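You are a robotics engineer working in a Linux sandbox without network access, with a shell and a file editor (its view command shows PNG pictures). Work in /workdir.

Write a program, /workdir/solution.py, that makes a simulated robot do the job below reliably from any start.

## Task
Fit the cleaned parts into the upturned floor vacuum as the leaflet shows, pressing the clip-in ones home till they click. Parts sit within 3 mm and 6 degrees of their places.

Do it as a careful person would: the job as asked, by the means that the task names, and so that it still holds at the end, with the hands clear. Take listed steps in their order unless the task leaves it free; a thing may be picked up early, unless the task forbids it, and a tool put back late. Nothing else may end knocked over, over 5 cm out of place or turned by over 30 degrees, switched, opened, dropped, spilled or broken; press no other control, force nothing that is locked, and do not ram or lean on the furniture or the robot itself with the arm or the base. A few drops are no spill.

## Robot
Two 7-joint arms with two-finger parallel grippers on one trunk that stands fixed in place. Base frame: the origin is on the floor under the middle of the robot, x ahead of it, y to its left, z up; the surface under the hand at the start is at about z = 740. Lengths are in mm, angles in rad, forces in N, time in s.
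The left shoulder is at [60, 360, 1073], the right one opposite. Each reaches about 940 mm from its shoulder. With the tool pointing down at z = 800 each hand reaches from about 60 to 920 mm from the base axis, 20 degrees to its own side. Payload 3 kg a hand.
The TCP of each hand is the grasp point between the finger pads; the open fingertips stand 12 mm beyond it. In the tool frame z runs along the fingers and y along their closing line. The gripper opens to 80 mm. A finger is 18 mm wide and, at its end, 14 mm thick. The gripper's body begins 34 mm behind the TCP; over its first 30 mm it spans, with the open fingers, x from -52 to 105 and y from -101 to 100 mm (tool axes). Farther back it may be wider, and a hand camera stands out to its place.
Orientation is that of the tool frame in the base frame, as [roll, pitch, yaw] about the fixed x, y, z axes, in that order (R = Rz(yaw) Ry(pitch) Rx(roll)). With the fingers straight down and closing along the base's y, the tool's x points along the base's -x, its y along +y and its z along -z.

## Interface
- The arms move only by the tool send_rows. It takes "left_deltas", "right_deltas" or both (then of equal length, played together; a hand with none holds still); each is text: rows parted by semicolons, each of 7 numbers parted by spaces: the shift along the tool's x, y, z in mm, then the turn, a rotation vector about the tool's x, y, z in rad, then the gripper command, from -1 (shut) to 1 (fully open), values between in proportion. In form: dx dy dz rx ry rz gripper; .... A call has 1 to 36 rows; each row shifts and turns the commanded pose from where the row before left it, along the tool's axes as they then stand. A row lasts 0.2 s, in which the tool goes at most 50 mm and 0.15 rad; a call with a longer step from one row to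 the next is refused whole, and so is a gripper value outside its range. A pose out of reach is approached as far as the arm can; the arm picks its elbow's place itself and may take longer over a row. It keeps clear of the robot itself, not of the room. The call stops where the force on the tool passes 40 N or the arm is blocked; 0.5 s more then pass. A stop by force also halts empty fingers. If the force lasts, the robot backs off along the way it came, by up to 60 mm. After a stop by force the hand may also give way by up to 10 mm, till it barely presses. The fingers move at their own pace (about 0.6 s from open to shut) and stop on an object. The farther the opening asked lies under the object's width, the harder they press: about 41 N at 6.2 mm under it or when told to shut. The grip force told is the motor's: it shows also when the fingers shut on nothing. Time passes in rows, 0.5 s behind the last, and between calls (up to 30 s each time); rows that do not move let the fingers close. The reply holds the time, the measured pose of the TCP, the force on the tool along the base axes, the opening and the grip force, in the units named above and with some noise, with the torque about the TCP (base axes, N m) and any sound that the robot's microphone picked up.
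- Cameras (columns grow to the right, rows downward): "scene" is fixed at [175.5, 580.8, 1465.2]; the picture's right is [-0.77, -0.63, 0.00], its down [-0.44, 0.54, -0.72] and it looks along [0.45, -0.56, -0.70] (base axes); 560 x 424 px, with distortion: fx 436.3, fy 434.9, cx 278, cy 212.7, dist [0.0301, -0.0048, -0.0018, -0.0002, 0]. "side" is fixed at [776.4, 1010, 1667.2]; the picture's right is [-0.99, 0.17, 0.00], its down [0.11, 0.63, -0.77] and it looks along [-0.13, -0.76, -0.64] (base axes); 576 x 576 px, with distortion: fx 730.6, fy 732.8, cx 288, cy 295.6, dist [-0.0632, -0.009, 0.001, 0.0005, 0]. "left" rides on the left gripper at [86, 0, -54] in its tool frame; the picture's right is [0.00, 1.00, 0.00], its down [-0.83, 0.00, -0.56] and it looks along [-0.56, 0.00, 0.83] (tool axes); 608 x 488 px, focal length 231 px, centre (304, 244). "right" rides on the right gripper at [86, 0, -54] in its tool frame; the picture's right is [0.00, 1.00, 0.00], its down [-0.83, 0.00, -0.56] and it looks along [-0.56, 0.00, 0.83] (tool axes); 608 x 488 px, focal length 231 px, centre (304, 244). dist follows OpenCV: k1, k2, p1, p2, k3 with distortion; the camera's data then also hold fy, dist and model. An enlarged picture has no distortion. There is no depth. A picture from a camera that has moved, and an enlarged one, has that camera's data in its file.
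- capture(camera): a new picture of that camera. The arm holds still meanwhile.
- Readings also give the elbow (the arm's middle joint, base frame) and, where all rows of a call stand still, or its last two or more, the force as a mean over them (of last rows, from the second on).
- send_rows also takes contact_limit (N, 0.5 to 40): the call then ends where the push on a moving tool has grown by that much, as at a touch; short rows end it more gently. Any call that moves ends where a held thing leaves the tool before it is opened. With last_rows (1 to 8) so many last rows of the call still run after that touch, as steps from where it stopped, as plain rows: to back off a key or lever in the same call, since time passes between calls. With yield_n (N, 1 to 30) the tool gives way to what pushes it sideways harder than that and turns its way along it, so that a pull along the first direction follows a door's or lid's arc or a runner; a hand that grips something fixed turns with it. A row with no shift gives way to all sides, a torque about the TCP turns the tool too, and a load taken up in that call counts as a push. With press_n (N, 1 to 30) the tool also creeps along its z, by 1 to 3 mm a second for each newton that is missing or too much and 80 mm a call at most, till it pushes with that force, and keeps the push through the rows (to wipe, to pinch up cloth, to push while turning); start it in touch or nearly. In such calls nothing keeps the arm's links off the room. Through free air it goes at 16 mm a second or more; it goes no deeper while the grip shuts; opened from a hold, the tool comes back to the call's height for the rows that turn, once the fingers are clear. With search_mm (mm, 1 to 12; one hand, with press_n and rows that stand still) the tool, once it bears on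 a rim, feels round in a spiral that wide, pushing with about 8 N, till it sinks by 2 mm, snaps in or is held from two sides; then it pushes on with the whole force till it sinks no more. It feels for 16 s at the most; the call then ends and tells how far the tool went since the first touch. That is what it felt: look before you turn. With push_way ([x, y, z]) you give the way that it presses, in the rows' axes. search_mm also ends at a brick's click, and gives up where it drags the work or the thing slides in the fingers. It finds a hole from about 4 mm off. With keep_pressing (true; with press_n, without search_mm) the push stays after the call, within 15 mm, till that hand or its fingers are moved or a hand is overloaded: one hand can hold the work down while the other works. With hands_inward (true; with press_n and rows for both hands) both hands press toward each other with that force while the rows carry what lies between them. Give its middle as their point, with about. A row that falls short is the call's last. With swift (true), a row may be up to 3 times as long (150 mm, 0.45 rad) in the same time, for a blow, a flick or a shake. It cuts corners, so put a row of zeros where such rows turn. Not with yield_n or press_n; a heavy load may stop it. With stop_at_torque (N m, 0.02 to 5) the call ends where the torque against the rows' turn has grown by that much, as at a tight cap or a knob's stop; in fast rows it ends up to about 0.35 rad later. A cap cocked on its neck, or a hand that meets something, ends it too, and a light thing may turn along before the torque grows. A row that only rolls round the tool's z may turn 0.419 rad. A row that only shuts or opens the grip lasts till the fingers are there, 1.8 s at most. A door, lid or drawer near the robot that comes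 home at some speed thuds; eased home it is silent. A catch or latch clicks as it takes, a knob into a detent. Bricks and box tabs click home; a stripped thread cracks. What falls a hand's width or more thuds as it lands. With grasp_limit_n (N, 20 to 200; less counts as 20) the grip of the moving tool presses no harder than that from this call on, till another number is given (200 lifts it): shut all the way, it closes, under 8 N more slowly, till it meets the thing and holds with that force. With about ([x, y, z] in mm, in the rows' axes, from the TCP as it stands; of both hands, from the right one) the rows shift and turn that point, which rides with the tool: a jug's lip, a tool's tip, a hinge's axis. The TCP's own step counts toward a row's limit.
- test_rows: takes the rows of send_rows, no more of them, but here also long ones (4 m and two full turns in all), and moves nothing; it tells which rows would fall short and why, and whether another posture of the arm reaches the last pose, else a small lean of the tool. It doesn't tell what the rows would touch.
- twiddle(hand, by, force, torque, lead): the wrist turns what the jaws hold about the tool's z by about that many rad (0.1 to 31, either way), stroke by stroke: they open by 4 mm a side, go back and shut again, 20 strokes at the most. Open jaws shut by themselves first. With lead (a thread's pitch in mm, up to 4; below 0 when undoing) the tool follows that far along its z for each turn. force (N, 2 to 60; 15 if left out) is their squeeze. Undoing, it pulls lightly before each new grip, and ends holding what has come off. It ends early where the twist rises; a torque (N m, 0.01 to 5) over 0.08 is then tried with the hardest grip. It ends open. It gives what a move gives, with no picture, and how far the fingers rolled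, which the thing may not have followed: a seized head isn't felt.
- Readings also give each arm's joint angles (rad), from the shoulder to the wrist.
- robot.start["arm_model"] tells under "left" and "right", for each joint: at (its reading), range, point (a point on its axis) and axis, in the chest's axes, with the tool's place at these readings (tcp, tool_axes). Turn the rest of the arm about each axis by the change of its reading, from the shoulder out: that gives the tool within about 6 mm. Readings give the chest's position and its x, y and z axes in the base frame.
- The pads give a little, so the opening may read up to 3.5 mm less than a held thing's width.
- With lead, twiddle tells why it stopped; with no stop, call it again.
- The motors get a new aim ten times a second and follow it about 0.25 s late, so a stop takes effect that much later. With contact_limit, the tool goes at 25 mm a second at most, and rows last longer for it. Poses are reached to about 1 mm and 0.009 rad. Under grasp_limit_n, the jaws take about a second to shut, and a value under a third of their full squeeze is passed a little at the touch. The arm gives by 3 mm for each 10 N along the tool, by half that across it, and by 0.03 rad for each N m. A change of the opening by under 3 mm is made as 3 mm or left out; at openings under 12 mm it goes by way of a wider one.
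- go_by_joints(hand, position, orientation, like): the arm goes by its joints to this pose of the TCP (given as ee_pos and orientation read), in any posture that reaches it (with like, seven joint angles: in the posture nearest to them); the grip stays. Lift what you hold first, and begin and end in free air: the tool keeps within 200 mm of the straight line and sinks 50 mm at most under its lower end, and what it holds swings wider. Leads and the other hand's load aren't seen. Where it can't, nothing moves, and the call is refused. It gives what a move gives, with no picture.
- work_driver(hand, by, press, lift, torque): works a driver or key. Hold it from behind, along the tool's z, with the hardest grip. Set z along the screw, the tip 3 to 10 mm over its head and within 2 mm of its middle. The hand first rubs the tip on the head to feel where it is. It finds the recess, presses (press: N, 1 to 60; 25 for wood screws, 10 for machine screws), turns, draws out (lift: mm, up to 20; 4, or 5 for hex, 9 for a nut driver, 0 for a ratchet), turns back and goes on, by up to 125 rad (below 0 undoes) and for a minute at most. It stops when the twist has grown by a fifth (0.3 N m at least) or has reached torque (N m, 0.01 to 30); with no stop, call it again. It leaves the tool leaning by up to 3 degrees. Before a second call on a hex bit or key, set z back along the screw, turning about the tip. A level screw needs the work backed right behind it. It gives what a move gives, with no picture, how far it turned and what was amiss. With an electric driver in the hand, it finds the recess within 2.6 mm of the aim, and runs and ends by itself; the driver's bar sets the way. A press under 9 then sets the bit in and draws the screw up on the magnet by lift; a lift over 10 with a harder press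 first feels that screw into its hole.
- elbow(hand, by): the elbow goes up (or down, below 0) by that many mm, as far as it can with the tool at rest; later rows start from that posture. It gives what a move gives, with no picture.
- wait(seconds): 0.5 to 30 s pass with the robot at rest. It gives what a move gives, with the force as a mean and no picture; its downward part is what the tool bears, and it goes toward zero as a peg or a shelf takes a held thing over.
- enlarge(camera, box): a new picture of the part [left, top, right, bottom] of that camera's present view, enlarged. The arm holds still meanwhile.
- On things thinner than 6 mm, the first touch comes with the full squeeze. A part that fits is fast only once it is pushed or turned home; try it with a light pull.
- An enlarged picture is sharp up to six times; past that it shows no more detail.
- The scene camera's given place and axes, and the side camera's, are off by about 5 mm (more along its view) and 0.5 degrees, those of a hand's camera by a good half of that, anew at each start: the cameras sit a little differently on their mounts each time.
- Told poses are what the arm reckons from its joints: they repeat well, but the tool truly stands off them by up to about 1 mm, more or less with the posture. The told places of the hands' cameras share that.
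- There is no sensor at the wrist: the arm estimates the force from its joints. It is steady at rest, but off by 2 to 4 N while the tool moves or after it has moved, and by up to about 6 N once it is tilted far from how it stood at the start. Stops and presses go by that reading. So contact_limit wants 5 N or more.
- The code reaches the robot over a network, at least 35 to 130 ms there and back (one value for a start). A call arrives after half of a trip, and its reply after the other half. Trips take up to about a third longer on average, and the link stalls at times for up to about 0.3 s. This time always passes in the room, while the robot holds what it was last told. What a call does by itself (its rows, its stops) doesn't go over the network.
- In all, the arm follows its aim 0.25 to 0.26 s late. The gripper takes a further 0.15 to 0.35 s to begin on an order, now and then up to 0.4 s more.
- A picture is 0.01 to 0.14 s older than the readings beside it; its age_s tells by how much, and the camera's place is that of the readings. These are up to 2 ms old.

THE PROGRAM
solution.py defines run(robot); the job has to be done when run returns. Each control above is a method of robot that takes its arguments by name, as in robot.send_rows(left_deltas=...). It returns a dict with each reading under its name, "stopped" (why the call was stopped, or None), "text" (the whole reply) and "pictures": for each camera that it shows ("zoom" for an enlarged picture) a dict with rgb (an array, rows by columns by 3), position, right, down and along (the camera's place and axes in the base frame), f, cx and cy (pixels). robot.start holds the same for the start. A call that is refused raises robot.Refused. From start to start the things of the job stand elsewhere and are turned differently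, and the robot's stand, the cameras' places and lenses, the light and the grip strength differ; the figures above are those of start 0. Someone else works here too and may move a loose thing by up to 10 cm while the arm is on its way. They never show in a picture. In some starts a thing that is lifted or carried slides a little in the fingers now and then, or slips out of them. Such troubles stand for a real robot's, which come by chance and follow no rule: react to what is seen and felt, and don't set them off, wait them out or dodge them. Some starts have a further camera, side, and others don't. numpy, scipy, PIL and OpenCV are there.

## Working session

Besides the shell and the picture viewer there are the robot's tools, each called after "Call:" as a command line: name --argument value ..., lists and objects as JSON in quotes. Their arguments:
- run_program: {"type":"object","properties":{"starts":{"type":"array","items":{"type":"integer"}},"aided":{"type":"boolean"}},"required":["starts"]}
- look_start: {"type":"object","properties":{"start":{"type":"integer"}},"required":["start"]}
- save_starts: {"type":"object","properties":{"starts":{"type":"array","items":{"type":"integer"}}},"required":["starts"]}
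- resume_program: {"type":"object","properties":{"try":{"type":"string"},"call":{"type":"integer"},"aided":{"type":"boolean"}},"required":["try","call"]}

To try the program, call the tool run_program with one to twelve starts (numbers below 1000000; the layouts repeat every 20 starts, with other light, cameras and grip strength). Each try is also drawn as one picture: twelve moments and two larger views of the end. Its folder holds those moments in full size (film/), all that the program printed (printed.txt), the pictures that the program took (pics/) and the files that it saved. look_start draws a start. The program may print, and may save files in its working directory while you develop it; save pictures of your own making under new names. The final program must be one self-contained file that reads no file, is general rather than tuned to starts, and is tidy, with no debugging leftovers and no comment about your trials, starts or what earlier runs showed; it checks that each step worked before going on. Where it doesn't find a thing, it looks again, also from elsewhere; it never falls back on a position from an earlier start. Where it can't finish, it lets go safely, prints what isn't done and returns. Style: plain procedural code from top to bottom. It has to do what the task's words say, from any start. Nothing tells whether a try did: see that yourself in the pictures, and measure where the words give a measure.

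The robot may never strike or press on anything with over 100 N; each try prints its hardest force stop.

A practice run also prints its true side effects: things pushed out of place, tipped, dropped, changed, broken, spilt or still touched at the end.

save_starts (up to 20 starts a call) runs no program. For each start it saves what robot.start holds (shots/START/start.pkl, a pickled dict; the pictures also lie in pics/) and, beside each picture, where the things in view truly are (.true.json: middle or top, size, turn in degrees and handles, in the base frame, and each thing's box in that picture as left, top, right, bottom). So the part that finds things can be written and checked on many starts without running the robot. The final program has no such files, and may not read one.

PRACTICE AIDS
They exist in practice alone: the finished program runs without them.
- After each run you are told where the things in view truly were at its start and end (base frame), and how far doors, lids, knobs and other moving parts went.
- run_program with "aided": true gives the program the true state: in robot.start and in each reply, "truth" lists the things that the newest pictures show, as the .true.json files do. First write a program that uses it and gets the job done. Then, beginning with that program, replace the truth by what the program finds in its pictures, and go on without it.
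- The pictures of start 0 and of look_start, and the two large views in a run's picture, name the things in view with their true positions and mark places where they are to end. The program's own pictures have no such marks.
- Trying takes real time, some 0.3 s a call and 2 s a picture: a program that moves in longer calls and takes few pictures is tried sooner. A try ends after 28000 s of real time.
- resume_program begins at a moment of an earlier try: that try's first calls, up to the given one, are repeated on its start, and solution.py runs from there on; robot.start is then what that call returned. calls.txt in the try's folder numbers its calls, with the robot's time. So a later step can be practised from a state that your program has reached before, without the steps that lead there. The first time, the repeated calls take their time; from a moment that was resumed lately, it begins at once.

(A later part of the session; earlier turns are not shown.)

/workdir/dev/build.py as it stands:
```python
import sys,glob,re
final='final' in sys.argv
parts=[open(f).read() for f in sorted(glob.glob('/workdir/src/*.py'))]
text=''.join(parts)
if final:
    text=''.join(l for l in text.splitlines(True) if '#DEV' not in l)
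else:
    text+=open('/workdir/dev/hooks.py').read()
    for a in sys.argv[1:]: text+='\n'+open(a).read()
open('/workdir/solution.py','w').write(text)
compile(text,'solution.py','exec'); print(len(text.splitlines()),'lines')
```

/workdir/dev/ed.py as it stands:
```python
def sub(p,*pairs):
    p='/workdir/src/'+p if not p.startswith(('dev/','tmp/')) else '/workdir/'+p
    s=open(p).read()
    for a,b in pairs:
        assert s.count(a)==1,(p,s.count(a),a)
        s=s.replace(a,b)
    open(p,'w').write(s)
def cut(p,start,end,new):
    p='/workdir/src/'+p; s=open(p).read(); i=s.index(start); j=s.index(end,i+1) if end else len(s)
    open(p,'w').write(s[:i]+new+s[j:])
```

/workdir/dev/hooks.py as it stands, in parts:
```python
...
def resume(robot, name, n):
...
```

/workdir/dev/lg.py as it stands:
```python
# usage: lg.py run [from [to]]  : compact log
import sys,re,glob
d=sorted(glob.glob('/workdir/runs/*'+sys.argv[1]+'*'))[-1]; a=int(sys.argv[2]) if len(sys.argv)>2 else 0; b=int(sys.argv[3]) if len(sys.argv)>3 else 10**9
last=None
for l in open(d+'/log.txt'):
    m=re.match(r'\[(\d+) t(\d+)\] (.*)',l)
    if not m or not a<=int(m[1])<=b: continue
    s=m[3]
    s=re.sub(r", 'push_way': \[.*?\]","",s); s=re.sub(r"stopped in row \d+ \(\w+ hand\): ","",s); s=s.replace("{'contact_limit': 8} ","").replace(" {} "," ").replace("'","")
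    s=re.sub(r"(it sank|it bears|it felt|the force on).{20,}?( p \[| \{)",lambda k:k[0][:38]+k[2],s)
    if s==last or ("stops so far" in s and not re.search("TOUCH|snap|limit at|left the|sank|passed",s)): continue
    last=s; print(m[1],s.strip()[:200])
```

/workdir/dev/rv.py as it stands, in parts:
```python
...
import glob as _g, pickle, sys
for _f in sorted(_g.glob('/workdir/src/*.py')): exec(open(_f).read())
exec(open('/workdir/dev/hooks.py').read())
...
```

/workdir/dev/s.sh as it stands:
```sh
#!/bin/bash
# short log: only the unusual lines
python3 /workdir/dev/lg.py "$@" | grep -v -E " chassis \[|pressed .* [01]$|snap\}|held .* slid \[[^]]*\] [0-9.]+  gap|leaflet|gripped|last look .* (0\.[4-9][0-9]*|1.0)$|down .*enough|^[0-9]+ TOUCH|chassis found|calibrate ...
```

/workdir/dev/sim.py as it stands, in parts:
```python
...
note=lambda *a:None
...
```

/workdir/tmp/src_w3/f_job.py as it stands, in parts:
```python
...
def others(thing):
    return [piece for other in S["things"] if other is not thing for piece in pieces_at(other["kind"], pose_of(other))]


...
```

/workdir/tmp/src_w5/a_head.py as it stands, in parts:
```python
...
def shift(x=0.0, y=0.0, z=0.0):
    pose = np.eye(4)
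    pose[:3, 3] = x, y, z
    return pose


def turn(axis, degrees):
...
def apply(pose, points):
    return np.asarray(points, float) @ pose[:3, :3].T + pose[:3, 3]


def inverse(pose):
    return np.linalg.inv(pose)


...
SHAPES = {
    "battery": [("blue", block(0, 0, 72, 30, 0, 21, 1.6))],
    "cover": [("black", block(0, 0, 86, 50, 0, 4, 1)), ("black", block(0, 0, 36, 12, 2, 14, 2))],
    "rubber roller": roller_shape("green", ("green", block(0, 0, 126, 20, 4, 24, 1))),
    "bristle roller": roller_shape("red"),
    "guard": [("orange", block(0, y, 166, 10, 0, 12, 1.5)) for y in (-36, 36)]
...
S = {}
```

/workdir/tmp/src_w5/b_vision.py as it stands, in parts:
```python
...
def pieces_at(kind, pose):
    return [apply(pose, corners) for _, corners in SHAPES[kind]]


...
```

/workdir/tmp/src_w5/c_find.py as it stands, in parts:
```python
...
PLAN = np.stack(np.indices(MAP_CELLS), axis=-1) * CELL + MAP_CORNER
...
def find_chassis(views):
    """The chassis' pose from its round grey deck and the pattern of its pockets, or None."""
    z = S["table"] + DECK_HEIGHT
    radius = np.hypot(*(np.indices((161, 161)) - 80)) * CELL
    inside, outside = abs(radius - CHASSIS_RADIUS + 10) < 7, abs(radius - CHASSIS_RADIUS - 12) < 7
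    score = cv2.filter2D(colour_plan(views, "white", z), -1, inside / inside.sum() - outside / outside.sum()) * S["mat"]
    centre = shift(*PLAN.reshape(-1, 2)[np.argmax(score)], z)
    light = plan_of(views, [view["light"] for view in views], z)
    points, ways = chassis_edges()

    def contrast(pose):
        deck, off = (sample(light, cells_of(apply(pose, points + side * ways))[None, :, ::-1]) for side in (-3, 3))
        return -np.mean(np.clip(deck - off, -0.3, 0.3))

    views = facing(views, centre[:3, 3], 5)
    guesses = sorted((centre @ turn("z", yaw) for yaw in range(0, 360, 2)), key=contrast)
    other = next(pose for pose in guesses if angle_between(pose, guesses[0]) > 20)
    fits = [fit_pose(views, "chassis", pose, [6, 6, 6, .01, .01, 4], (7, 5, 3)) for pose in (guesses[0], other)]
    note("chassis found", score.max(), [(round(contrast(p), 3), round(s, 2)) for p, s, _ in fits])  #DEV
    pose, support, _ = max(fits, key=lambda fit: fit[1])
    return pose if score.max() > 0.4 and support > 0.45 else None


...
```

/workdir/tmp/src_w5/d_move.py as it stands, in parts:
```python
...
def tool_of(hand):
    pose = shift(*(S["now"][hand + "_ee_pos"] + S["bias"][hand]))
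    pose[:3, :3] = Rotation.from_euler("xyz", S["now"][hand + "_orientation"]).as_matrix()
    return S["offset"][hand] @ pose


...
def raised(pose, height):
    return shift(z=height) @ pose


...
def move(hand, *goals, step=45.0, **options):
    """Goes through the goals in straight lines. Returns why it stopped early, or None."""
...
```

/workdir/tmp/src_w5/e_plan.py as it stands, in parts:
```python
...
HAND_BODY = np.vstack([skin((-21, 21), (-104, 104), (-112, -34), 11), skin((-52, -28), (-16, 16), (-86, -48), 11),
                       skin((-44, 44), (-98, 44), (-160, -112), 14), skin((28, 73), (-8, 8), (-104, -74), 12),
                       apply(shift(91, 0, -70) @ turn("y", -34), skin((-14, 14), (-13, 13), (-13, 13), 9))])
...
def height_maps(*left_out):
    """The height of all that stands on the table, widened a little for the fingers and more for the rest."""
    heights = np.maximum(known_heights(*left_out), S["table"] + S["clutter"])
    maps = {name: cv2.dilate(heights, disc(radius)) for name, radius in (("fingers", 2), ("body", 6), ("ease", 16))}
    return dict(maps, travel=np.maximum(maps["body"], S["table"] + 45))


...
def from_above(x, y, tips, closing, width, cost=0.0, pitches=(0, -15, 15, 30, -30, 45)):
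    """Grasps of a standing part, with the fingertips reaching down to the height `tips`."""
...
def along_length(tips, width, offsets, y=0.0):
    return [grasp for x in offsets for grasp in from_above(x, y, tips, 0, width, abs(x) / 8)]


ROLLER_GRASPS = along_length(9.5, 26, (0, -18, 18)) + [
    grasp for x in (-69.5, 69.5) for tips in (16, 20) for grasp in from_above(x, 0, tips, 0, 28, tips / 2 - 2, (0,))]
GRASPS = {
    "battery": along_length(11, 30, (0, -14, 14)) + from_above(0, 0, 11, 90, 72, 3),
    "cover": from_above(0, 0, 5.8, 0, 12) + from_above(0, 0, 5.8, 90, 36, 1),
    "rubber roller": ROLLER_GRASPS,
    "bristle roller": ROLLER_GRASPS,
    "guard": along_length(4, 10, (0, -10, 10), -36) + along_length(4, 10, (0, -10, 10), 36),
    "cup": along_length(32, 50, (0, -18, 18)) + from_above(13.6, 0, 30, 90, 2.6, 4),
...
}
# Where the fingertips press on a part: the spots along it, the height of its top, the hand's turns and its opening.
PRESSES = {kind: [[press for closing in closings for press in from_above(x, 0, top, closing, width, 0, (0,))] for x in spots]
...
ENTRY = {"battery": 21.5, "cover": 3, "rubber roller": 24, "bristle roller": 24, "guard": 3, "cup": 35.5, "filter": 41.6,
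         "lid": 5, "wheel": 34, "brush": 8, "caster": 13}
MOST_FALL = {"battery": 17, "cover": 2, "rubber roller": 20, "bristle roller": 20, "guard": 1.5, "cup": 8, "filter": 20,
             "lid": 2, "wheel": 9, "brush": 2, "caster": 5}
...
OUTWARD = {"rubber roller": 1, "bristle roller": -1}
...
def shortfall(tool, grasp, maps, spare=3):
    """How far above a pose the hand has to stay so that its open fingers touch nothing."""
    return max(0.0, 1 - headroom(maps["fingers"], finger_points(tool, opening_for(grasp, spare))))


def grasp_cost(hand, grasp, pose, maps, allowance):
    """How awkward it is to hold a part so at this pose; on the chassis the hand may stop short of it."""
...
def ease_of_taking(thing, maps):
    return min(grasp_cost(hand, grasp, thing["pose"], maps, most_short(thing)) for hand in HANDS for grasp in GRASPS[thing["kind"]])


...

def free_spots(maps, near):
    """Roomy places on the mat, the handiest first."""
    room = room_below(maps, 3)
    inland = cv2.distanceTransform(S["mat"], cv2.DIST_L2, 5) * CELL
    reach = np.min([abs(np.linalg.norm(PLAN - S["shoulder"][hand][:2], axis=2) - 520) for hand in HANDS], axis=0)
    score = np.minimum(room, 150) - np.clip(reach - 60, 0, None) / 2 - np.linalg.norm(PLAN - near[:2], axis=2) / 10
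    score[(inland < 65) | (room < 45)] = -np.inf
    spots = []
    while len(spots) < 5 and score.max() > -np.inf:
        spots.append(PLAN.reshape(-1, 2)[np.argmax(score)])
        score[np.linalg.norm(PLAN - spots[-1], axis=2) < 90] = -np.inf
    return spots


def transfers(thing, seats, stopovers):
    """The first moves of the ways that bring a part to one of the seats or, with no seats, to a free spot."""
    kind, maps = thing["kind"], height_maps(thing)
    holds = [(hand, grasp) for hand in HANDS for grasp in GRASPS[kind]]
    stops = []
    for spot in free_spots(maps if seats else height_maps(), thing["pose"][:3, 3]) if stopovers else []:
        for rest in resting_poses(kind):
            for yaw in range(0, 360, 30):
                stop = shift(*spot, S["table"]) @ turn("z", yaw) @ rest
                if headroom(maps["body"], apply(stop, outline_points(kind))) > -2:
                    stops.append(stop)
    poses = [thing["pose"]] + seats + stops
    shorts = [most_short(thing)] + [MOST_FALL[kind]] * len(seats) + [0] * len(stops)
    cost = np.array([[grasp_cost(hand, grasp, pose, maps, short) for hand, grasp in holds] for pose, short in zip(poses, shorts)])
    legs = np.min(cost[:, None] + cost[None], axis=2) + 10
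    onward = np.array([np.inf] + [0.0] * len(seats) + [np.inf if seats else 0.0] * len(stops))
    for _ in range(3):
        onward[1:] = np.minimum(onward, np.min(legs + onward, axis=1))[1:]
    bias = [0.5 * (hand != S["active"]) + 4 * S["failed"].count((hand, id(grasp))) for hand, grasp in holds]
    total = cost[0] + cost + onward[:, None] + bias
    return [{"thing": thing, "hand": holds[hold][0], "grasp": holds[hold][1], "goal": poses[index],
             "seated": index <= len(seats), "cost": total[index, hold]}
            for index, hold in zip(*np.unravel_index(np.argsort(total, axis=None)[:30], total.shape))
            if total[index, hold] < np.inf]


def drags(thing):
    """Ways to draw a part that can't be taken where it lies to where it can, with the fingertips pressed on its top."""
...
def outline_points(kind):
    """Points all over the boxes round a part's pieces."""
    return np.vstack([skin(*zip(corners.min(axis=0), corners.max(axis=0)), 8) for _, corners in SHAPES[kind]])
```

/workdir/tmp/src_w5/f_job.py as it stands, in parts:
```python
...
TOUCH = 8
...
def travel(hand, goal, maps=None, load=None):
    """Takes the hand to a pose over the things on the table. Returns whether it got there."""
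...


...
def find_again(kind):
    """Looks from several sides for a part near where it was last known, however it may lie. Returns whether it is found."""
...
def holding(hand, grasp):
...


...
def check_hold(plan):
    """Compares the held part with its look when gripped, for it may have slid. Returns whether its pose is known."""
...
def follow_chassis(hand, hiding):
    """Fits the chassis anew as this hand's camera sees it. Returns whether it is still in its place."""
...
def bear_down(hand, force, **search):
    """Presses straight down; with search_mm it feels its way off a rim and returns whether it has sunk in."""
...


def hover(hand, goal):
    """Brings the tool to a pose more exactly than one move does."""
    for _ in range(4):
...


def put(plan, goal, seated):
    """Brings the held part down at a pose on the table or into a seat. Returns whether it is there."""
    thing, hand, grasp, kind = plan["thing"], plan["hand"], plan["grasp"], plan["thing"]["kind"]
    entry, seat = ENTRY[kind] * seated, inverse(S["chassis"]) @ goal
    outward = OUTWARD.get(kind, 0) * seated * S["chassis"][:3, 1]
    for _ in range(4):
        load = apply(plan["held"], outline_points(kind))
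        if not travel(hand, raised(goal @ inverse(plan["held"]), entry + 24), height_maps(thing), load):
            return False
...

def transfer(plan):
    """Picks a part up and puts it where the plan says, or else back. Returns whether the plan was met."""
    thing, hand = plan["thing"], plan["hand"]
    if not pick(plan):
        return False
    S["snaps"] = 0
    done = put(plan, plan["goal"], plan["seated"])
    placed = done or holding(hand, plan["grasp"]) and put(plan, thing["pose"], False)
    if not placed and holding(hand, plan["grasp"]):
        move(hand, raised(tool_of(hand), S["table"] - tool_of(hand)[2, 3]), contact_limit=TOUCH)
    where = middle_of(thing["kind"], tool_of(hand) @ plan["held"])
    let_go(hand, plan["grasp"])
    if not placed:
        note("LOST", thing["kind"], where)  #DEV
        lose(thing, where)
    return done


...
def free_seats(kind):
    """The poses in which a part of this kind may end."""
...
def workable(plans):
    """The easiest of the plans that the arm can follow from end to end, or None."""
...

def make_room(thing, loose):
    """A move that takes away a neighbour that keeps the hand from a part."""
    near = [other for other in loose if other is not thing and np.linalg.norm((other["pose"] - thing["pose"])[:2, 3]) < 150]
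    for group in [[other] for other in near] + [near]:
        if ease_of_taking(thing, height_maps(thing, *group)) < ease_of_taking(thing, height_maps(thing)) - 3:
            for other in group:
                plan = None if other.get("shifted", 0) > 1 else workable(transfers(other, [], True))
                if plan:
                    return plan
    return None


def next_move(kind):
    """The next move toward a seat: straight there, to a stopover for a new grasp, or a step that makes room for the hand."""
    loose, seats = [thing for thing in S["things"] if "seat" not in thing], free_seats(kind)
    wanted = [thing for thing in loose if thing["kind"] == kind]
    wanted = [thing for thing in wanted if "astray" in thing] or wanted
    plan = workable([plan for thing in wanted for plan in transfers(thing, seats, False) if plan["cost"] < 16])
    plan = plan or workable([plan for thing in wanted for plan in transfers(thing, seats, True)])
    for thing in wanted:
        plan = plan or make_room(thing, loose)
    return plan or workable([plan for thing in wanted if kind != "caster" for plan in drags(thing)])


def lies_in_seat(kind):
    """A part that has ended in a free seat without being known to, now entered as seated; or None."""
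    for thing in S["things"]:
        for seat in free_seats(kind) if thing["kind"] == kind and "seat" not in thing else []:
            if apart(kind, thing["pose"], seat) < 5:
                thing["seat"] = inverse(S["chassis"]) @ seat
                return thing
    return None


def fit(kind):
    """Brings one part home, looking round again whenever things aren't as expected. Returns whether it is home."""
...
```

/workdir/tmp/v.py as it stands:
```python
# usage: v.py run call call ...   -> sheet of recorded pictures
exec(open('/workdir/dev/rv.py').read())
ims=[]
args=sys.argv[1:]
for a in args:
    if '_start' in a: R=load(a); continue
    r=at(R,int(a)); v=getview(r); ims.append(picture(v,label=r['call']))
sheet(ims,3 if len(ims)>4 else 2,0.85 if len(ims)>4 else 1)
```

View /workdir/tmp/a.png

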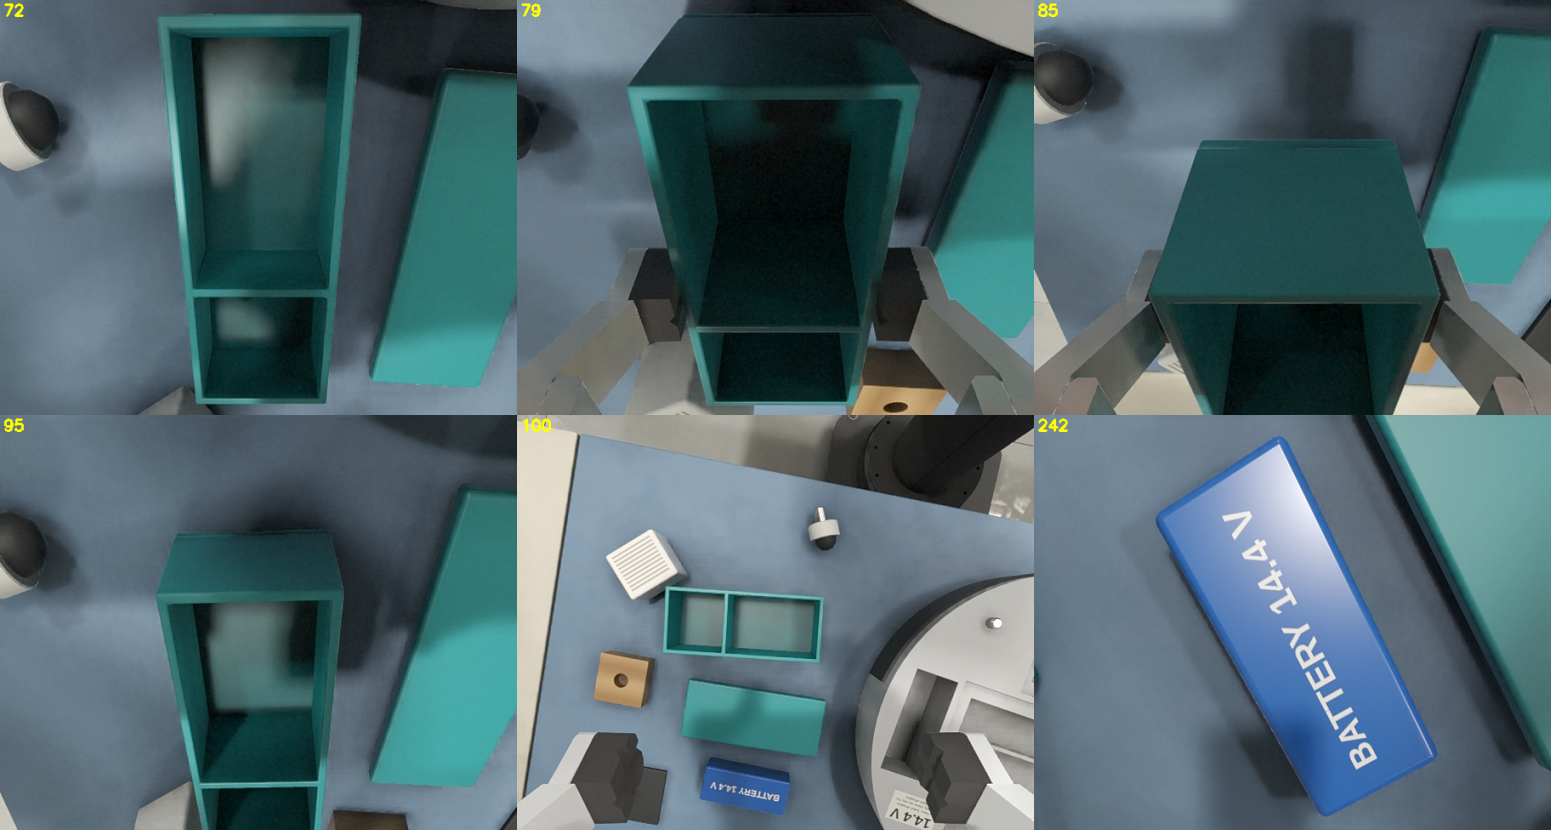

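```bash
cd /workdir && export OMP_NUM_THREADS=1 && python3 - <<'E'
import sys; sys.path.insert(0,'dev')
from ed import *
sub('e_plan.py',
 ('''S["table"] + 45))''','''S["table"] + 72))'''),
 ('''ROLLER_GRASPS = along_length(9.5, 26, (0, -18, 18)) + [
    grasp for x in (-69.5, 69.5) for tips in (16, 20) for grasp in from_above(x, 0, tips, 0, 28, tips / 2 - 2, (0,))]
GRASPS = {
    "battery": along_length(11, 30, (0, -14, 14)) + from_above(0, 0, 11, 90, 72, 3),
''','''def roller_grasps():
    """By the body, best near an end; by an end plate; and by a plate that has come to lie askew in its slot."""
    grasps = [grasp for x, cost in ((-45, 0), (45, 0), (-22, 8), (22, 8), (0, 10)) for grasp in from_above(x, 0, 9.5, 0, 26, cost)]
    for x in (-69.5, 69.5):
        grasps += [grasp for tips in (16, 20) for grasp in from_above(x, 0, tips, 0, 28, tips / 2 - 2, (0,))]
        grasps += [dict(grasp, pose=shift(z=14) @ turn("x", roll) @ grasp["pose"])
                   for roll in (-22, 22) for grasp in from_above(x, 0, 2, 0, 31, 20, (0,))]
    return grasps


def clear_of_part(kind, grasp):
    """Whether the gripper's body and camera stay off the part that it holds."""
    points = apply(grasp["pose"], HAND_BODY)
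    return all(np.max(points @ faces[:, :3].T + faces[:, 3], axis=1).min() > 2
               for faces in (ConvexHull(corners).equations for _, corners in SHAPES[kind]))


GRASPS = {
    "battery": along_length(11, 30, (0, -14, 14)) + from_above(0, 0, 11, 90, 72, 3) + from_above(0, 0, 15.2, 0, 30, 8, (0,)),
'''),
 ('''    "rubber roller": ROLLER_GRASPS,
    "bristle roller": ROLLER_GRASPS,
''','''    "rubber roller": roller_grasps(),
    "bristle roller": roller_grasps(),
'''),
 ('''# Where the fingertips press on a part''','''GRASPS = {kind: [grasp for grasp in grasps if clear_of_part(kind, grasp)] for kind, grasps in GRASPS.items()}
# Where the fingertips press on a part'''),
 ('''def transfers(thing, seats, stopovers):
    """The first moves of the ways that bring a part to one of the seats or, with no seats, to a free spot."""''',
  '''def transfers(thing, seats, spots=()):
    """The first moves of the ways that bring a part to a seat, by way of the spots if need be; with no seats, to a spot."""'''),
 ('''    for spot in free_spots(maps if seats else height_maps(), thing["pose"][:3, 3]) if stopovers else []:
''','''    for spot in spots:
'''),
 ('''def free_spots(maps, near):
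    """Roomy places on the mat, the handiest first."""
''','''def free_spots(maps, near, apart_by=0):
    """Roomy places on the mat, the handiest to a point first."""
'''),
 ('''    score = np.minimum(room, 150) - np.clip(reach - 60, 0, None) / 2 - np.linalg.norm(PLAN - near[:2], axis=2) / 10
    score[(inland < 65) | (room < 45)] = -np.inf
''','''    distance = np.linalg.norm(PLAN - near[:2], axis=2)
    score = np.minimum(room, 150) - np.clip(reach - 60, 0, None) / 2 - distance / 10
    score[(inland < 65) | (room < 45) | (distance < apart_by)] = -np.inf
'''))
cut('f_job.py','def make_room(','def lies_in_seat(','''def make_room(thing, loose):
    """A move that takes away a neighbour that keeps the hand from a part."""
    near = [other for other in loose if other is not thing and np.linalg.norm((other["pose"] - thing["pose"])[:2, 3]) < 170]
    eases = {id(other): ease_of_taking(other, height_maps(other)) + 20 * other.get("shifted", 0) for other in near}
    good_enough = min(ease_of_taking(thing, height_maps(thing, *near)) + 6, ease_of_taking(thing, height_maps(thing)) - 3)
    for other in sorted(near, key=lambda other: -eases[id(other)]):
        rest = [kept for kept in near if kept is not other]
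        if ease_of_taking(thing, height_maps(thing, *rest)) <= good_enough:
            near = rest
    if not ease_of_taking(thing, height_maps(thing, *near)) <= good_enough < np.inf or any(eases[id(other)] > 39 for other in near):
        return None
    spots = free_spots(height_maps(), thing["pose"][:3, 3], 190)
    return workable([plan for other in near for plan in transfers(other, [], spots)])


def next_move(kind):
    """The next move toward a seat: straight there, to a stopover for a new grasp, or a step that makes room for the hand."""
    loose, seats = [thing for thing in S["things"] if "seat" not in thing], free_seats(kind)
    wanted = [thing for thing in loose if thing["kind"] == kind]
    wanted = [thing for thing in wanted if "astray" in thing] or wanted
    plan = workable([plan for thing in wanted for plan in transfers(thing, seats) if plan["cost"] < 16])
    plan = plan or workable([plan for thing in wanted
                             for plan in transfers(thing, seats, free_spots(height_maps(thing), thing["pose"][:3, 3]))])
    for thing in wanted:
        plan = plan or make_room(thing, loose)
    return plan or workable([plan for thing in wanted if kind != "caster" for plan in drags(thing)])


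''')
E
cat > tmp/t22.py <<'E'
import glob
text=''.join(open(f).read() for f in sorted(glob.glob('/workdir/src/*.py')))
exec(text.replace('GRASPS = {kind: [grasp for grasp in grasps if clear','G2 = {kind: [grasp for grasp in grasps if clear'))
for k,gs in GRASPS.items():
    bad=[g for g in gs if not clear_of_part(k,g)]
    print(k,len(gs),len(bad),[(g['pose'][:3,3].round().astype(int).tolist(),int(round(np.degrees(np.arcsin(g['pose'][2,0]))))) for g in bad][:14])
E
python3 tmp/t22.py
```

```text
battery 50 0 []
cover 24 0 []
rubber roller 76 8 [([-40, 0, 24], 45), ([-42, 0, 24], -30), ([42, 0, 24], -30), ([40, 0, 24], 45), ([-17, 0, 24], 45), ([17, 0, 24], 45), ([5, 0, 24], 45), ([-5, 0, 24], 45)]
bristle roller 76 8 [([-40, 0, 24], 45), ([-42, 0, 24], -30), ([42, 0, 24], -30), ([40, 0, 24], 45), ([-17, 0, 24], 45), ([17, 0, 24], 45), ([5, 0, 24], 45), ([-5, 0, 24], 45)]
guard 72 0 []
cup 48 2 [([-13, 0, 47], 45), ([13, 0, 47], 45)]
filter 24 0 []
lid 36 0 []
wheel 58 0 []
brush 36 0 []
caster 52 0 []
```

```bash
cd /workdir && export OMP_NUM_THREADS=1 && python3 dev/lg.py 019_start138 142 152 | cut -c1-190; for s in 120 109 122 107; do echo == $s; W=170 bash dev/s.sh 019_start$s | grep -v -E "test_rows|=====|outward|press_n"; done
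```

```text
142 ===== rubber roller left [1.8,0,23.4,0,15,0.0] [612.6,138.5,769.6] True 5.7
146 last look rubber roller [0.3,0,0.0] 0.09 0.92
150 TOUCH p [494.6,391.9,782.2] F [0,-0.6,0.0] gap 35.7
150 pick failed 35.7
== 120
40 NO PLAN battery
113 survey [648.9,-16.1,797.2,0,0.1,-88.4] battery:0.83@666,-226 wheel:0.79@768,344 cover:0.77@686,-347 bristle roller:0.76@519,329 wheel:0.76@482,207 lid:0.74@458,-182 c
158 pick failed 0.0
172 again cover 4 [(0.92, False), (0.79, True), (0.79, True)] at [684, -252, 746] tilt 0
407 felt lid [-0.4,1.5,4.7]
419 felt lid [-1,-2.2,1.6]
437 last look wheel [-0.4,0.5,0.0] 0.28 0.28
680 real seconds 787.52
== 109
66 survey [502.9,85.5,797.5,0,-0.1,-86.9] lid:0.87@455,-141 battery:0.85@618,-102 cover:0.85@544,-261 wheel:0.83@660,425 wheel:0.79@647,280 rubber roller:0.71@300,149 bri
293 last look filter [0.1,-0.2,0.0] 0.75 0.23
311 again filter 4 [(0.56, False), (0.03, False), (0.03, False)] at [300, -232, 757] tilt 0
368 felt lid [1.3,1.4,4.4]
401 last look wheel [0,0.2,0] 0.15 0.24
414 again wheel 4 [(0.86, False), (0.7, True), (0.69, True)] at [690, 420, 754] tilt 90
421 last look wheel [-0.2,0.2,0.0] 0.06 0.27
630 felt brush [-1.8,-0.4,0.9]
678 real seconds 798.24
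== 122
66 survey [554.4,116,797.7,0,0,-89.1] lid:0.85@344,-187 cover:0.80@607,-243 wheel:0.79@740,484 filter:0.75@518,-194 cup:0.73@423,-135 rubber roller:0.73@407,364 bristle r
150 the force on the tool passed its limit p [580.5,114.6,812.0] F [-0.3,-0.7,1.7] gap 24.5
235 held guard still [-0.1,-0.2,0] 0.3 slid [-2.1,0.1,8.4,-1.2] 0.97 SLID gap 8.6
269 held cup still [0,0,0.0] 0.28 slid [0,0,3.2,-0.2] 0.99 SLID gap 2.2
479 held caster still [0,0,0.0] 0.37 slid [0.7,0,0.5,0.9] 0.65 SLID gap 22.3
484 felt caster [2.2,1.5,2.6]
571 real seconds 647.95
== 107
66 survey [470.2,-68.5,797.7,0,0,177.7] lid:0.92@369,-419 wheel:0.83@705,110 battery:0.81@569,-327 wheel:0.80@820,247 cup:0.75@424,-284 bristle roller:0.72@452,203 filter
115 held cover still [0,0,0.0] 0.13 slid [-1.1,0,5.4,-0.8] 0.94 SLID gap 10.6
187 held bristle roller still [0.1,0.1,0.0] 0.42 slid [1,0.1,2.4,2.4] 0.62 SLID gap 23.8
195 held bristle roller still [0,0,0] 0.26 slid [0.6,0.1,2,3.7] 0.45 SLID gap 23.8
219 NOT HOME bristle roller
231 again bristle roller 4 [(0.55, True), (0.55, True), (0.54, True)] at [471, -61, 795] tilt 9
237 last look bristle roller [0.2,0.3,0.0] 0.11 0.37
399 felt lid [6.8,-6.6,3.6]
403 held lid still [0.1,0.1,0.1] 0.79 slid [-0.6,-0.1,2.3,-0.5] 1.0 SLID gap 48.7
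413 out of reach left [-17.8,0,19.7,0,-15,0.0]
417 out of reach left [-17.8,0,19.7,-23.5,0,178.5]
422 out of reach left [-3.5,0,20.7,-46.6,0,173.9]
426 out of reach left [-3.5,0,20.7,0,-30,0.0]
431 out of reach left [-19.5,0,20.7,-46.6,0,173.9]
435 out of reach left [-19.5,0,20.7,0,-30,0.0]
439 out of reach left [12.5,0,20.7,0,-30,0.0]
737 felt brush [-0.3,-1,4.7]
748 real seconds 821.3
```

```bash
cd /workdir && export OMP_NUM_THREADS=1 && python3 dev/lg.py 019_start120 0 115 | cut -c1-190;  python3 dev/lg.py 019_start107 385 475 | grep -v test_rows | cut -c1-190; python3 dev/lg.py 019_start107 725 748 | cut -c1-190; python3 tmp/v.py 019_start120 5 8 11 14 17 20
```

```text
40 chassis found 0.91 [(np.float32(-0.192), 0.45), (np.float32(-0.097), 0.26)]
40 NO PLAN battery
78 chassis found 0.9 [(np.float32(-0.191), 0.49), (np.float32(-0.091), 0.28)]
90 calibrated left 10 [-0.2,-1,-5.9,-0.1,0.1,-0.1,1.6,0.9,-1.3,-0.1,0.5,0.3] 0.93 [648.9,-16.1,797.2,0,0.1,-88.4]
104 calibrated right 10 [1.3,2.4,2,0.1,0,-0.1,-3.6,0.3,0.7,0,0,-0.2] 0.94 [651.3,-17.3,799.2,0,0,-88.4]
107 closer brush [766,-216.7,739.2] 0.9
110 closer filter [498.1,-426.3,739.2] 0.79
113 closer brush [833.3,-350.4,739.2] 0.87
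113 leaflet 844.87 -229.55 188.49 0.5
113 survey [648.9,-16.1,797.2,0,0.1,-88.4] battery:0.83@666,-226 wheel:0.79@768,344 cover:0.77@686,-347 bristle roller:0.76@519,329 wheel:0.76@482,207 lid:0.74@458,-182 cup:0.69@552,-234 rub
115 ===== battery right [0,0,23,0,0,0.0] [584.9,-17.9,772.8] True 2.99
387 gripped lid 49.0 [-0.1,-0.5,-0.2,0.6,-0.1,-0.3] pushed [0.2,0.1] 1.0
391 held lid still [0,0,0.0] 0.83 slid [1,0,1,0.6] 0.89  gap 49.0
392 chassis [-0.2,0.3,0,0,0.1,0.2] 0.97
398 TOUCH p [469.2,-154.7,825.0] F [-1.9,2.1,-0.1] gap 49.0
398 down lid short 0.36 [0.3,-0.7,4.1] enough 3
399 {press_n: 9, search_mm: 4}  {the right tool went since the first touch: [6.3, -6.2, 0.0]} p [475.7,-160.6,824.5] F [3.4,2.2,8.0] gap 49.0
399 felt lid [6.8,-6.6,3.6]
403 held lid still [0.1,0.1,0.1] 0.79 slid [-0.6,-0.1,2.3,-0.5] 1.0 SLID gap 48.7
405 down lid short 0.0 [0.4,0,-0.1] enough 10
413 out of reach left [-17.8,0,19.7,0,-15,0.0]
417 out of reach left [-17.8,0,19.7,-23.5,0,178.5]
422 out of reach left [-3.5,0,20.7,-46.6,0,173.9]
426 out of reach left [-3.5,0,20.7,0,-30,0.0]
431 out of reach left [-19.5,0,20.7,-46.6,0,173.9]
435 out of reach left [-19.5,0,20.7,0,-30,0.0]
439 out of reach left [12.5,0,20.7,0,-30,0.0]
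441 ===== lid left [12.5,0,20.7,-46.6,0,173.9] [467.4,-153.2,801.5] True 8.59
450 last look lid [2.3,2.1,0] 0.24 0.98
457 gripped lid 49.0 [0,0.9,-0.1,-0.1,-0.3,-0.3] pushed [-0.3,-0.3] 0.88
461 held lid still [0.1,0,0.1] 0.85 slid [-0.5,0.1,0.5,2.9] 0.97  gap 49.0
462 chassis [-0.3,0.1,0.1,0,0,0.0] 0.98
466 TOUCH p [454.8,-153.4,825.2] F [-3.4,-0.1,2.0] gap 49.0
466 down lid short 0.41 [-0.3,-0.1,2.4] enough 3
474 pressed lid [0.3,-0.8,1.8] [-2.4, 2.4, 10.0] 0
728 gripped brush 22.7 [-0.3,-0.1,0.1,-0.2,0.2,-0.5] pushed [0.7,0] 0.97
732 held brush still [0,0,0] 0.89 slid [0,0,0,0.0] 0.89  gap 22.7
733 chassis [0.4,0.8,-0.4,0,0,-0.2] 1.0
736 TOUCH p [397,19,825.2] F [0.2,1.1,0.1] gap 21.6
736 down brush short 0.0 [0.7,-0.3,10.4] enough 3.0
737 {press_n: 9, search_mm: 4} it sank and bears again, or is held fr {the right tool went since the first touch: [-1.0, -1.3, -2.5]} p [396,18.3,819.5] F [2.8,0.6,1.3] gap 21.6
737 felt brush [-0.3,-1,4.7]
745 {press_n: 10}  {heard: snap} p [391.9,12.8,826.4] F [0.5,-1.8,9.5] gap 0.0
745 pressed brush [0.1,0.7,0.9] [0.5, -1.8, 9.5] 1
748 real seconds 821.3
```

View /workdir/tmp/a.png

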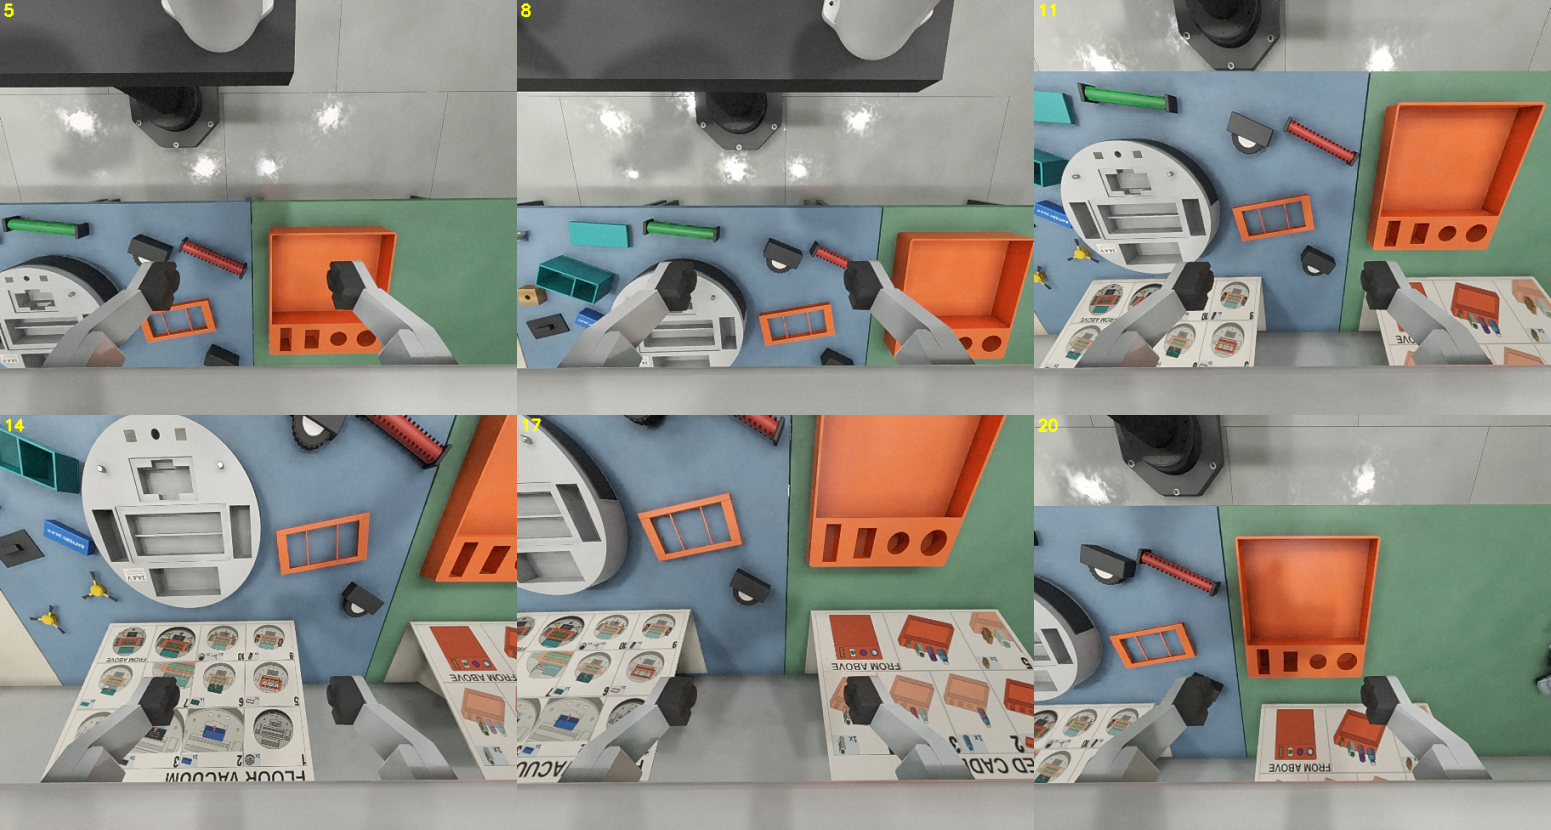

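```bash
cd /workdir && export OMP_NUM_THREADS=1 && python3 - <<'E'
import sys; sys.path.insert(0,'dev')
from ed import *
sub('c_find.py',('score.max() > 0.4 and support > 0.45','score.max() > 0.4 and support > 0.35'))
cut('f_job.py','def put(plan','def transfer(plan','''def lower(hand, goal):
    """Goes down to a pose or till something is touched; the joints' friction alone may end the first try."""
    if move(hand, goal, contact_limit=TOUCH) and tool_of(hand)[2, 3] - goal[2, 3] > 6:
        move(hand, goal, contact_limit=TOUCH)


def lay_down(plan, goal):
    """Lays the held part on the table. Returns whether it lies there."""
    thing, hand, grasp = plan["thing"], plan["hand"], plan["grasp"]
    load = apply(plan["held"], outline_points(thing["kind"]))
    if not travel(hand, raised(goal @ inverse(plan["held"]), 86), height_maps(thing), load) or not holding(hand, grasp):
        return False
    check_hold(plan)
    tool = goal @ inverse(plan["held"])
    lower(hand, raised(tool, -0.5))
    note("laid", thing["kind"], (tool_of(hand) - tool)[:3, 3])  #DEV
    if tool_of(hand)[2, 3] - tool[2, 3] > 10:
        S["stale"] = True
        return False
    if goal is not thing["pose"]:
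        thing.pop("astray", None)
    thing.update(pose=goal, shifted=thing.get("shifted", 0) + 1)
    return holding(hand, grasp)


def dip_roller(plan, tool, outward):
    """Leans a roller on its slot's outer wall and tips its far end down past the divider, so that it can't roll as it drops."""
    hand, along = plan["hand"], inverse(plan["held"])[0, 3]
    height = tool_of(hand)[2, 3] - tool[2, 3]
    tool = raised(shift(*(2.4 * outward)) @ tool, height)
    move(hand, tool, step=1.3)
    slope = min(max(height - 7, 0) / (73 + abs(along)), 2.8 / max(73 - abs(along), 1))
    tip = shift(along, 0, 14) @ turn("y", -np.sign(along) * np.degrees(slope)) @ shift(-along, 0, -14)
    note("outward", (tool_of(hand) - tool)[:3, 3], S["now"][hand + "_ft_force"], "dip", np.degrees(slope))  #DEV
    plain = tool_of(hand) @ plan["held"]
    move(hand, plain @ tip @ inverse(plan["held"]), contact_limit=2 * TOUCH)


def insert(plan, goal):
    """Brings the held part down into a seat. Returns whether it is there."""
    thing, hand, grasp, kind = plan["thing"], plan["hand"], plan["grasp"], plan["thing"]["kind"]
    entry, seat = ENTRY[kind], inverse(S["chassis"]) @ goal
    outward = OUTWARD.get(kind, 0) * S["chassis"][:3, 1]
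    for _ in range(4):
        load = apply(plan["held"], outline_points(kind))
        if not travel(hand, raised(goal @ inverse(plan["held"]), entry + 28), height_maps(thing), load):
            return False
        if not holding(hand, grasp) or not check_hold(plan):
            return False
        if not follow_chassis(hand, others(thing) + pieces_at(kind, tool_of(hand) @ plan["held"])):
            S["stale"] = True
            return False
        goal = S["chassis"] @ seat
        tool = shift(*(-0.6 * outward)) @ goal @ inverse(plan["held"])
        short = shortfall(tool, grasp, height_maps(thing))
        if short > MOST_FALL[kind] + 2:
            return False
        move(hand, raised(tool, entry + 14))
        hover(hand, raised(tool, entry + 3))
        move(hand, raised(tool, short - 0.5), contact_limit=TOUCH)
        enough = min(short + 3, max(entry - 2, 2.2, short + 1.5))
        note("down", kind, "short", short, (tool_of(hand) - tool)[:3, 3], "enough", enough)  #DEV
        if holding(hand, grasp) and tool_of(hand)[2, 3] - tool[2, 3] > enough and not (S["snaps"] or kind in OUTWARD):
            enough += 2 * (bear_down(hand, 9, search_mm=4) and kind != "lid")
            note("felt", kind, (tool_of(hand) - tool)[:3, 3])  #DEV
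        if not holding(hand, grasp):
            return False
        if tool_of(hand)[2, 3] - tool[2, 3] <= enough or S["snaps"]:
            if kind in OUTWARD:
                dip_roller(plan, tool, outward)
            thing.pop("astray", None)
            thing["seat"] = seat
            return True
        move(hand, raised(tool_of(hand), entry + 15), contact_limit=20)
        if kind == "lid":
            # The slot for the cup's divider is hidden under the lid, so the other way round is tried next.
            plan["held"], thing["pose"] = plan["held"] @ turn("z", 180), thing["pose"] @ turn("z", 180)
            if grasp_cost(hand, dict(grasp, pose=inverse(plan["held"])), goal, height_maps(thing), MOST_FALL[kind] + 2) > 50:
                return False
    return False


''')
sub('f_job.py',('''    done = put(plan, plan["goal"], plan["seated"])
    placed = done or holding(hand, plan["grasp"]) and put(plan, thing["pose"], False)
''','''    done = (insert if plan["seated"] else lay_down)(plan, plan["goal"])
    placed = done or holding(hand, plan["grasp"]) and lay_down(plan, thing["pose"])
'''),
('''        move(hand, raised(tool_of(hand), S["table"] - tool_of(hand)[2, 3]), contact_limit=TOUCH)
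''','''        lower(hand, raised(tool_of(hand), S["table"] - tool_of(hand)[2, 3]))
'''))
E
python3 dev/build.py; (python3 dev/sim.py 8 18 2 0 7 9 & python3 dev/sim.py 3 6 10 13 4 5; wait) 2>&1
```

```text
1765 lines
3 whee>23 whee>13 whee>26 whee>13 cast>24 (23s)
8 whee>23 whee>13 whee>26 whee>13 (31s)
6 whee>25 whee>13 whee>34 whee>13 (22s)
18 whee>13 whee>26 whee>13 brus~-8 (17s)
2 whee~-7 whee>26 whee>13 cast>12 (15s)
10 whee>14 whee>23 whee>13 cast>18 (23s)
0 whee>15 whee>23 whee>13 (14s)
13 whee>13 whee>30 whee>13 (17s)
7 whee>14 whee>24 whee>13 cast>12 (23s)
4 whee>14 whee>27 whee>13 (19s)
9 whee>16 whee>27 whee>14 cast>12 (22s)
5 whee>23 whee>13 whee>27 whee>14 cast>15 (25s)
```

```bash
cd /workdir && cat > dev/x3.py <<'E'
def _run(robot):
    resume(robot,'019_start138',266)
    S['things']=[t for t in S['things'] if t['kind']!='bristle roller']
    find_again('bristle roller')
    print(fit('bristle roller'))
E
python3 dev/build.py dev/x3.py
```

```text
1771 lines
```

Call:
resume_program --try "019_start138" --call 266 --aided true

```text
start 138: the program ran to its end; ended at 542 s after 102 calls; force stops 0; side effects: none; picture: runs/021_start138/film.png
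truly, at the start (base frame, mm): floor vacuum chassis middle [589.0, 140.0, 773.0], turned -90.0 degrees; bristle roller middle [407.0, 374.0, 754.0], turned -94.0 degrees; rubber roller middle [494.0, 391.0, 754.0], turned -103.0 degrees; battery pack middle [627.0, -274.0, 751.0], turned 131.0 degrees; dust cup middle [408.0, -38.0, 762.0], turned -88.0 degrees; pleated filter middle [528.0, -138.0, 757.0], turned -27.0 degrees; brush guard middle [623.0, 385.0, 746.0], turned -95.0 degrees; wheel unit middle [737.0, 457.0, 755.0], turned 103.0 degrees; wheel unit middle [760.0, 156.0, 755.0], turned -2.0 degrees; battery cover middle [630.0, -167.0, 747.0], turned 5.0 degrees; ball caster middle [479.0, -44.0, 752.0], turned -175.0 degrees; corner brush middle [715.0, -73.0, 748.0], turned -79.0 degrees; corner brush middle [861.0, -170.0, 748.0], turned 138.0 degrees; dust cup lid middle [447.0, -218.0, 746.0], turned 97.0 degrees; red label bottle middle [629.0, -350.0, 800.0], turned -90.0 degrees; trigger head middle [527.0, -345.0, 772.0], turned 0.0 degrees
truly, at the end (base frame, mm): floor vacuum chassis middle [587.0, 140.0, 773.0], turned -90.0 degrees; bristle roller middle [579.0, 140.0, 785.0], turned 90.0 degrees; rubber roller middle [611.0, 140.0, 785.0], turned -90.0 degrees; dust cup middle [408.0, -38.0, 762.0], turned -88.0 degrees; pleated filter middle [528.0, -138.0, 757.0], turned -27.0 degrees; brush guard middle [623.0, 385.0, 746.0], turned -95.0 degrees; wheel unit middle [737.0, 457.0, 755.0], turned 103.0 degrees; wheel unit middle [760.0, 156.0, 755.0], turned -2.0 degrees; battery cover middle [523.0, 140.0, 802.0], turned -90.0 degrees; ball caster middle [479.0, -44.0, 752.0], turned -175.0 degrees; corner brush middle [715.0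, -73.0, 748.0], turned -79.0 degrees; dust cup lid middle [447.0, -218.0, 746.0], turned 97.0 degrees; leaflet middle [893.0, 140.0, 873.0], turned -90.0 degrees; caster stand middle [549.0, -205.0, 749.0], turned -90.0 degrees
True
calls 368 t 542 real 133 surveys 2 {'=====': 3, 'pick failed': 1, 'again': 2}
```

```bash
cd /workdir && python3 dev/lg.py 021_start138 | cut -c1-190
```

```text
278 again bristle roller 4 [(0.47, True), (0.46, True), (0.46, True)] at [579, 139, 793] tilt 20 TRUE [580, 140, 794] tilt 22
280 ===== bristle roller left [-69.5,5.2,27,-22,0,0.0] [680,-210,739.1] False 40.77
284 last look bristle roller [-0.3,0.2,0] 0.11 0.39
291 gripped bristle roller 28.1 [-0.5,0.1,-1.4,0.1,-0.2,-0.4] pushed [0,0.6] 0.26
295 held bristle roller still [0,0,0.0] 0.84 slid [0,0,0.1,-0.2] 0.77  gap 28.1
296 laid bristle roller [0.3,-0.1,0.2]
302 ===== bristle roller right [45,0,21.5,0,0,180.0] [580,138.8,768.1] True 4.45
306 last look bristle roller [0.1,-0.5,0] 0.65 0.61
313 gripped bristle roller 24.1 [1,0.3,0.2,0,0.3,0.2] pushed [-0.3,-0.3] 0.19
313 pick failed 24.1
327 again bristle roller 4 [(0.7, False), (0.66, True), (0.66, True)] at [680, -211, 753] tilt 0 TRUE [681, -209, 754] tilt 0
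329 ===== bristle roller right [45,0,21.5,0,0,0.0] [580,138.8,768.1] True 3.99
333 last look bristle roller [0.5,0.2,0] 0.05 0.59
340 gripped bristle roller 24.1 [0.4,-0.1,0.3,-0.1,0.3,-0.5] pushed [-0.7,0.5] 0.47
344 held bristle roller still [0,-0.1,0.0] 0.98 slid [-0.4,-0.1,0.1,0.3] 0.94  gap 24.1
345 chassis [1.2,-1.8,-0.3,-0.1,0,0] 1.0
350 down bristle roller short 19.99 [-0.6,0.5,20.5] enough 22
351 outward [1.2,-0.1,0.1] [2.0, 2.6, 1.1] dip 5.65
360 pressed bristle roller [0.3,0.4,2.8] [-1.5, -1.8, 9.7] 0
367 pressed bristle roller [0.3,0.6,2.5] [1.0, -1.1, 9.1] 0
368 real seconds 133.0
```

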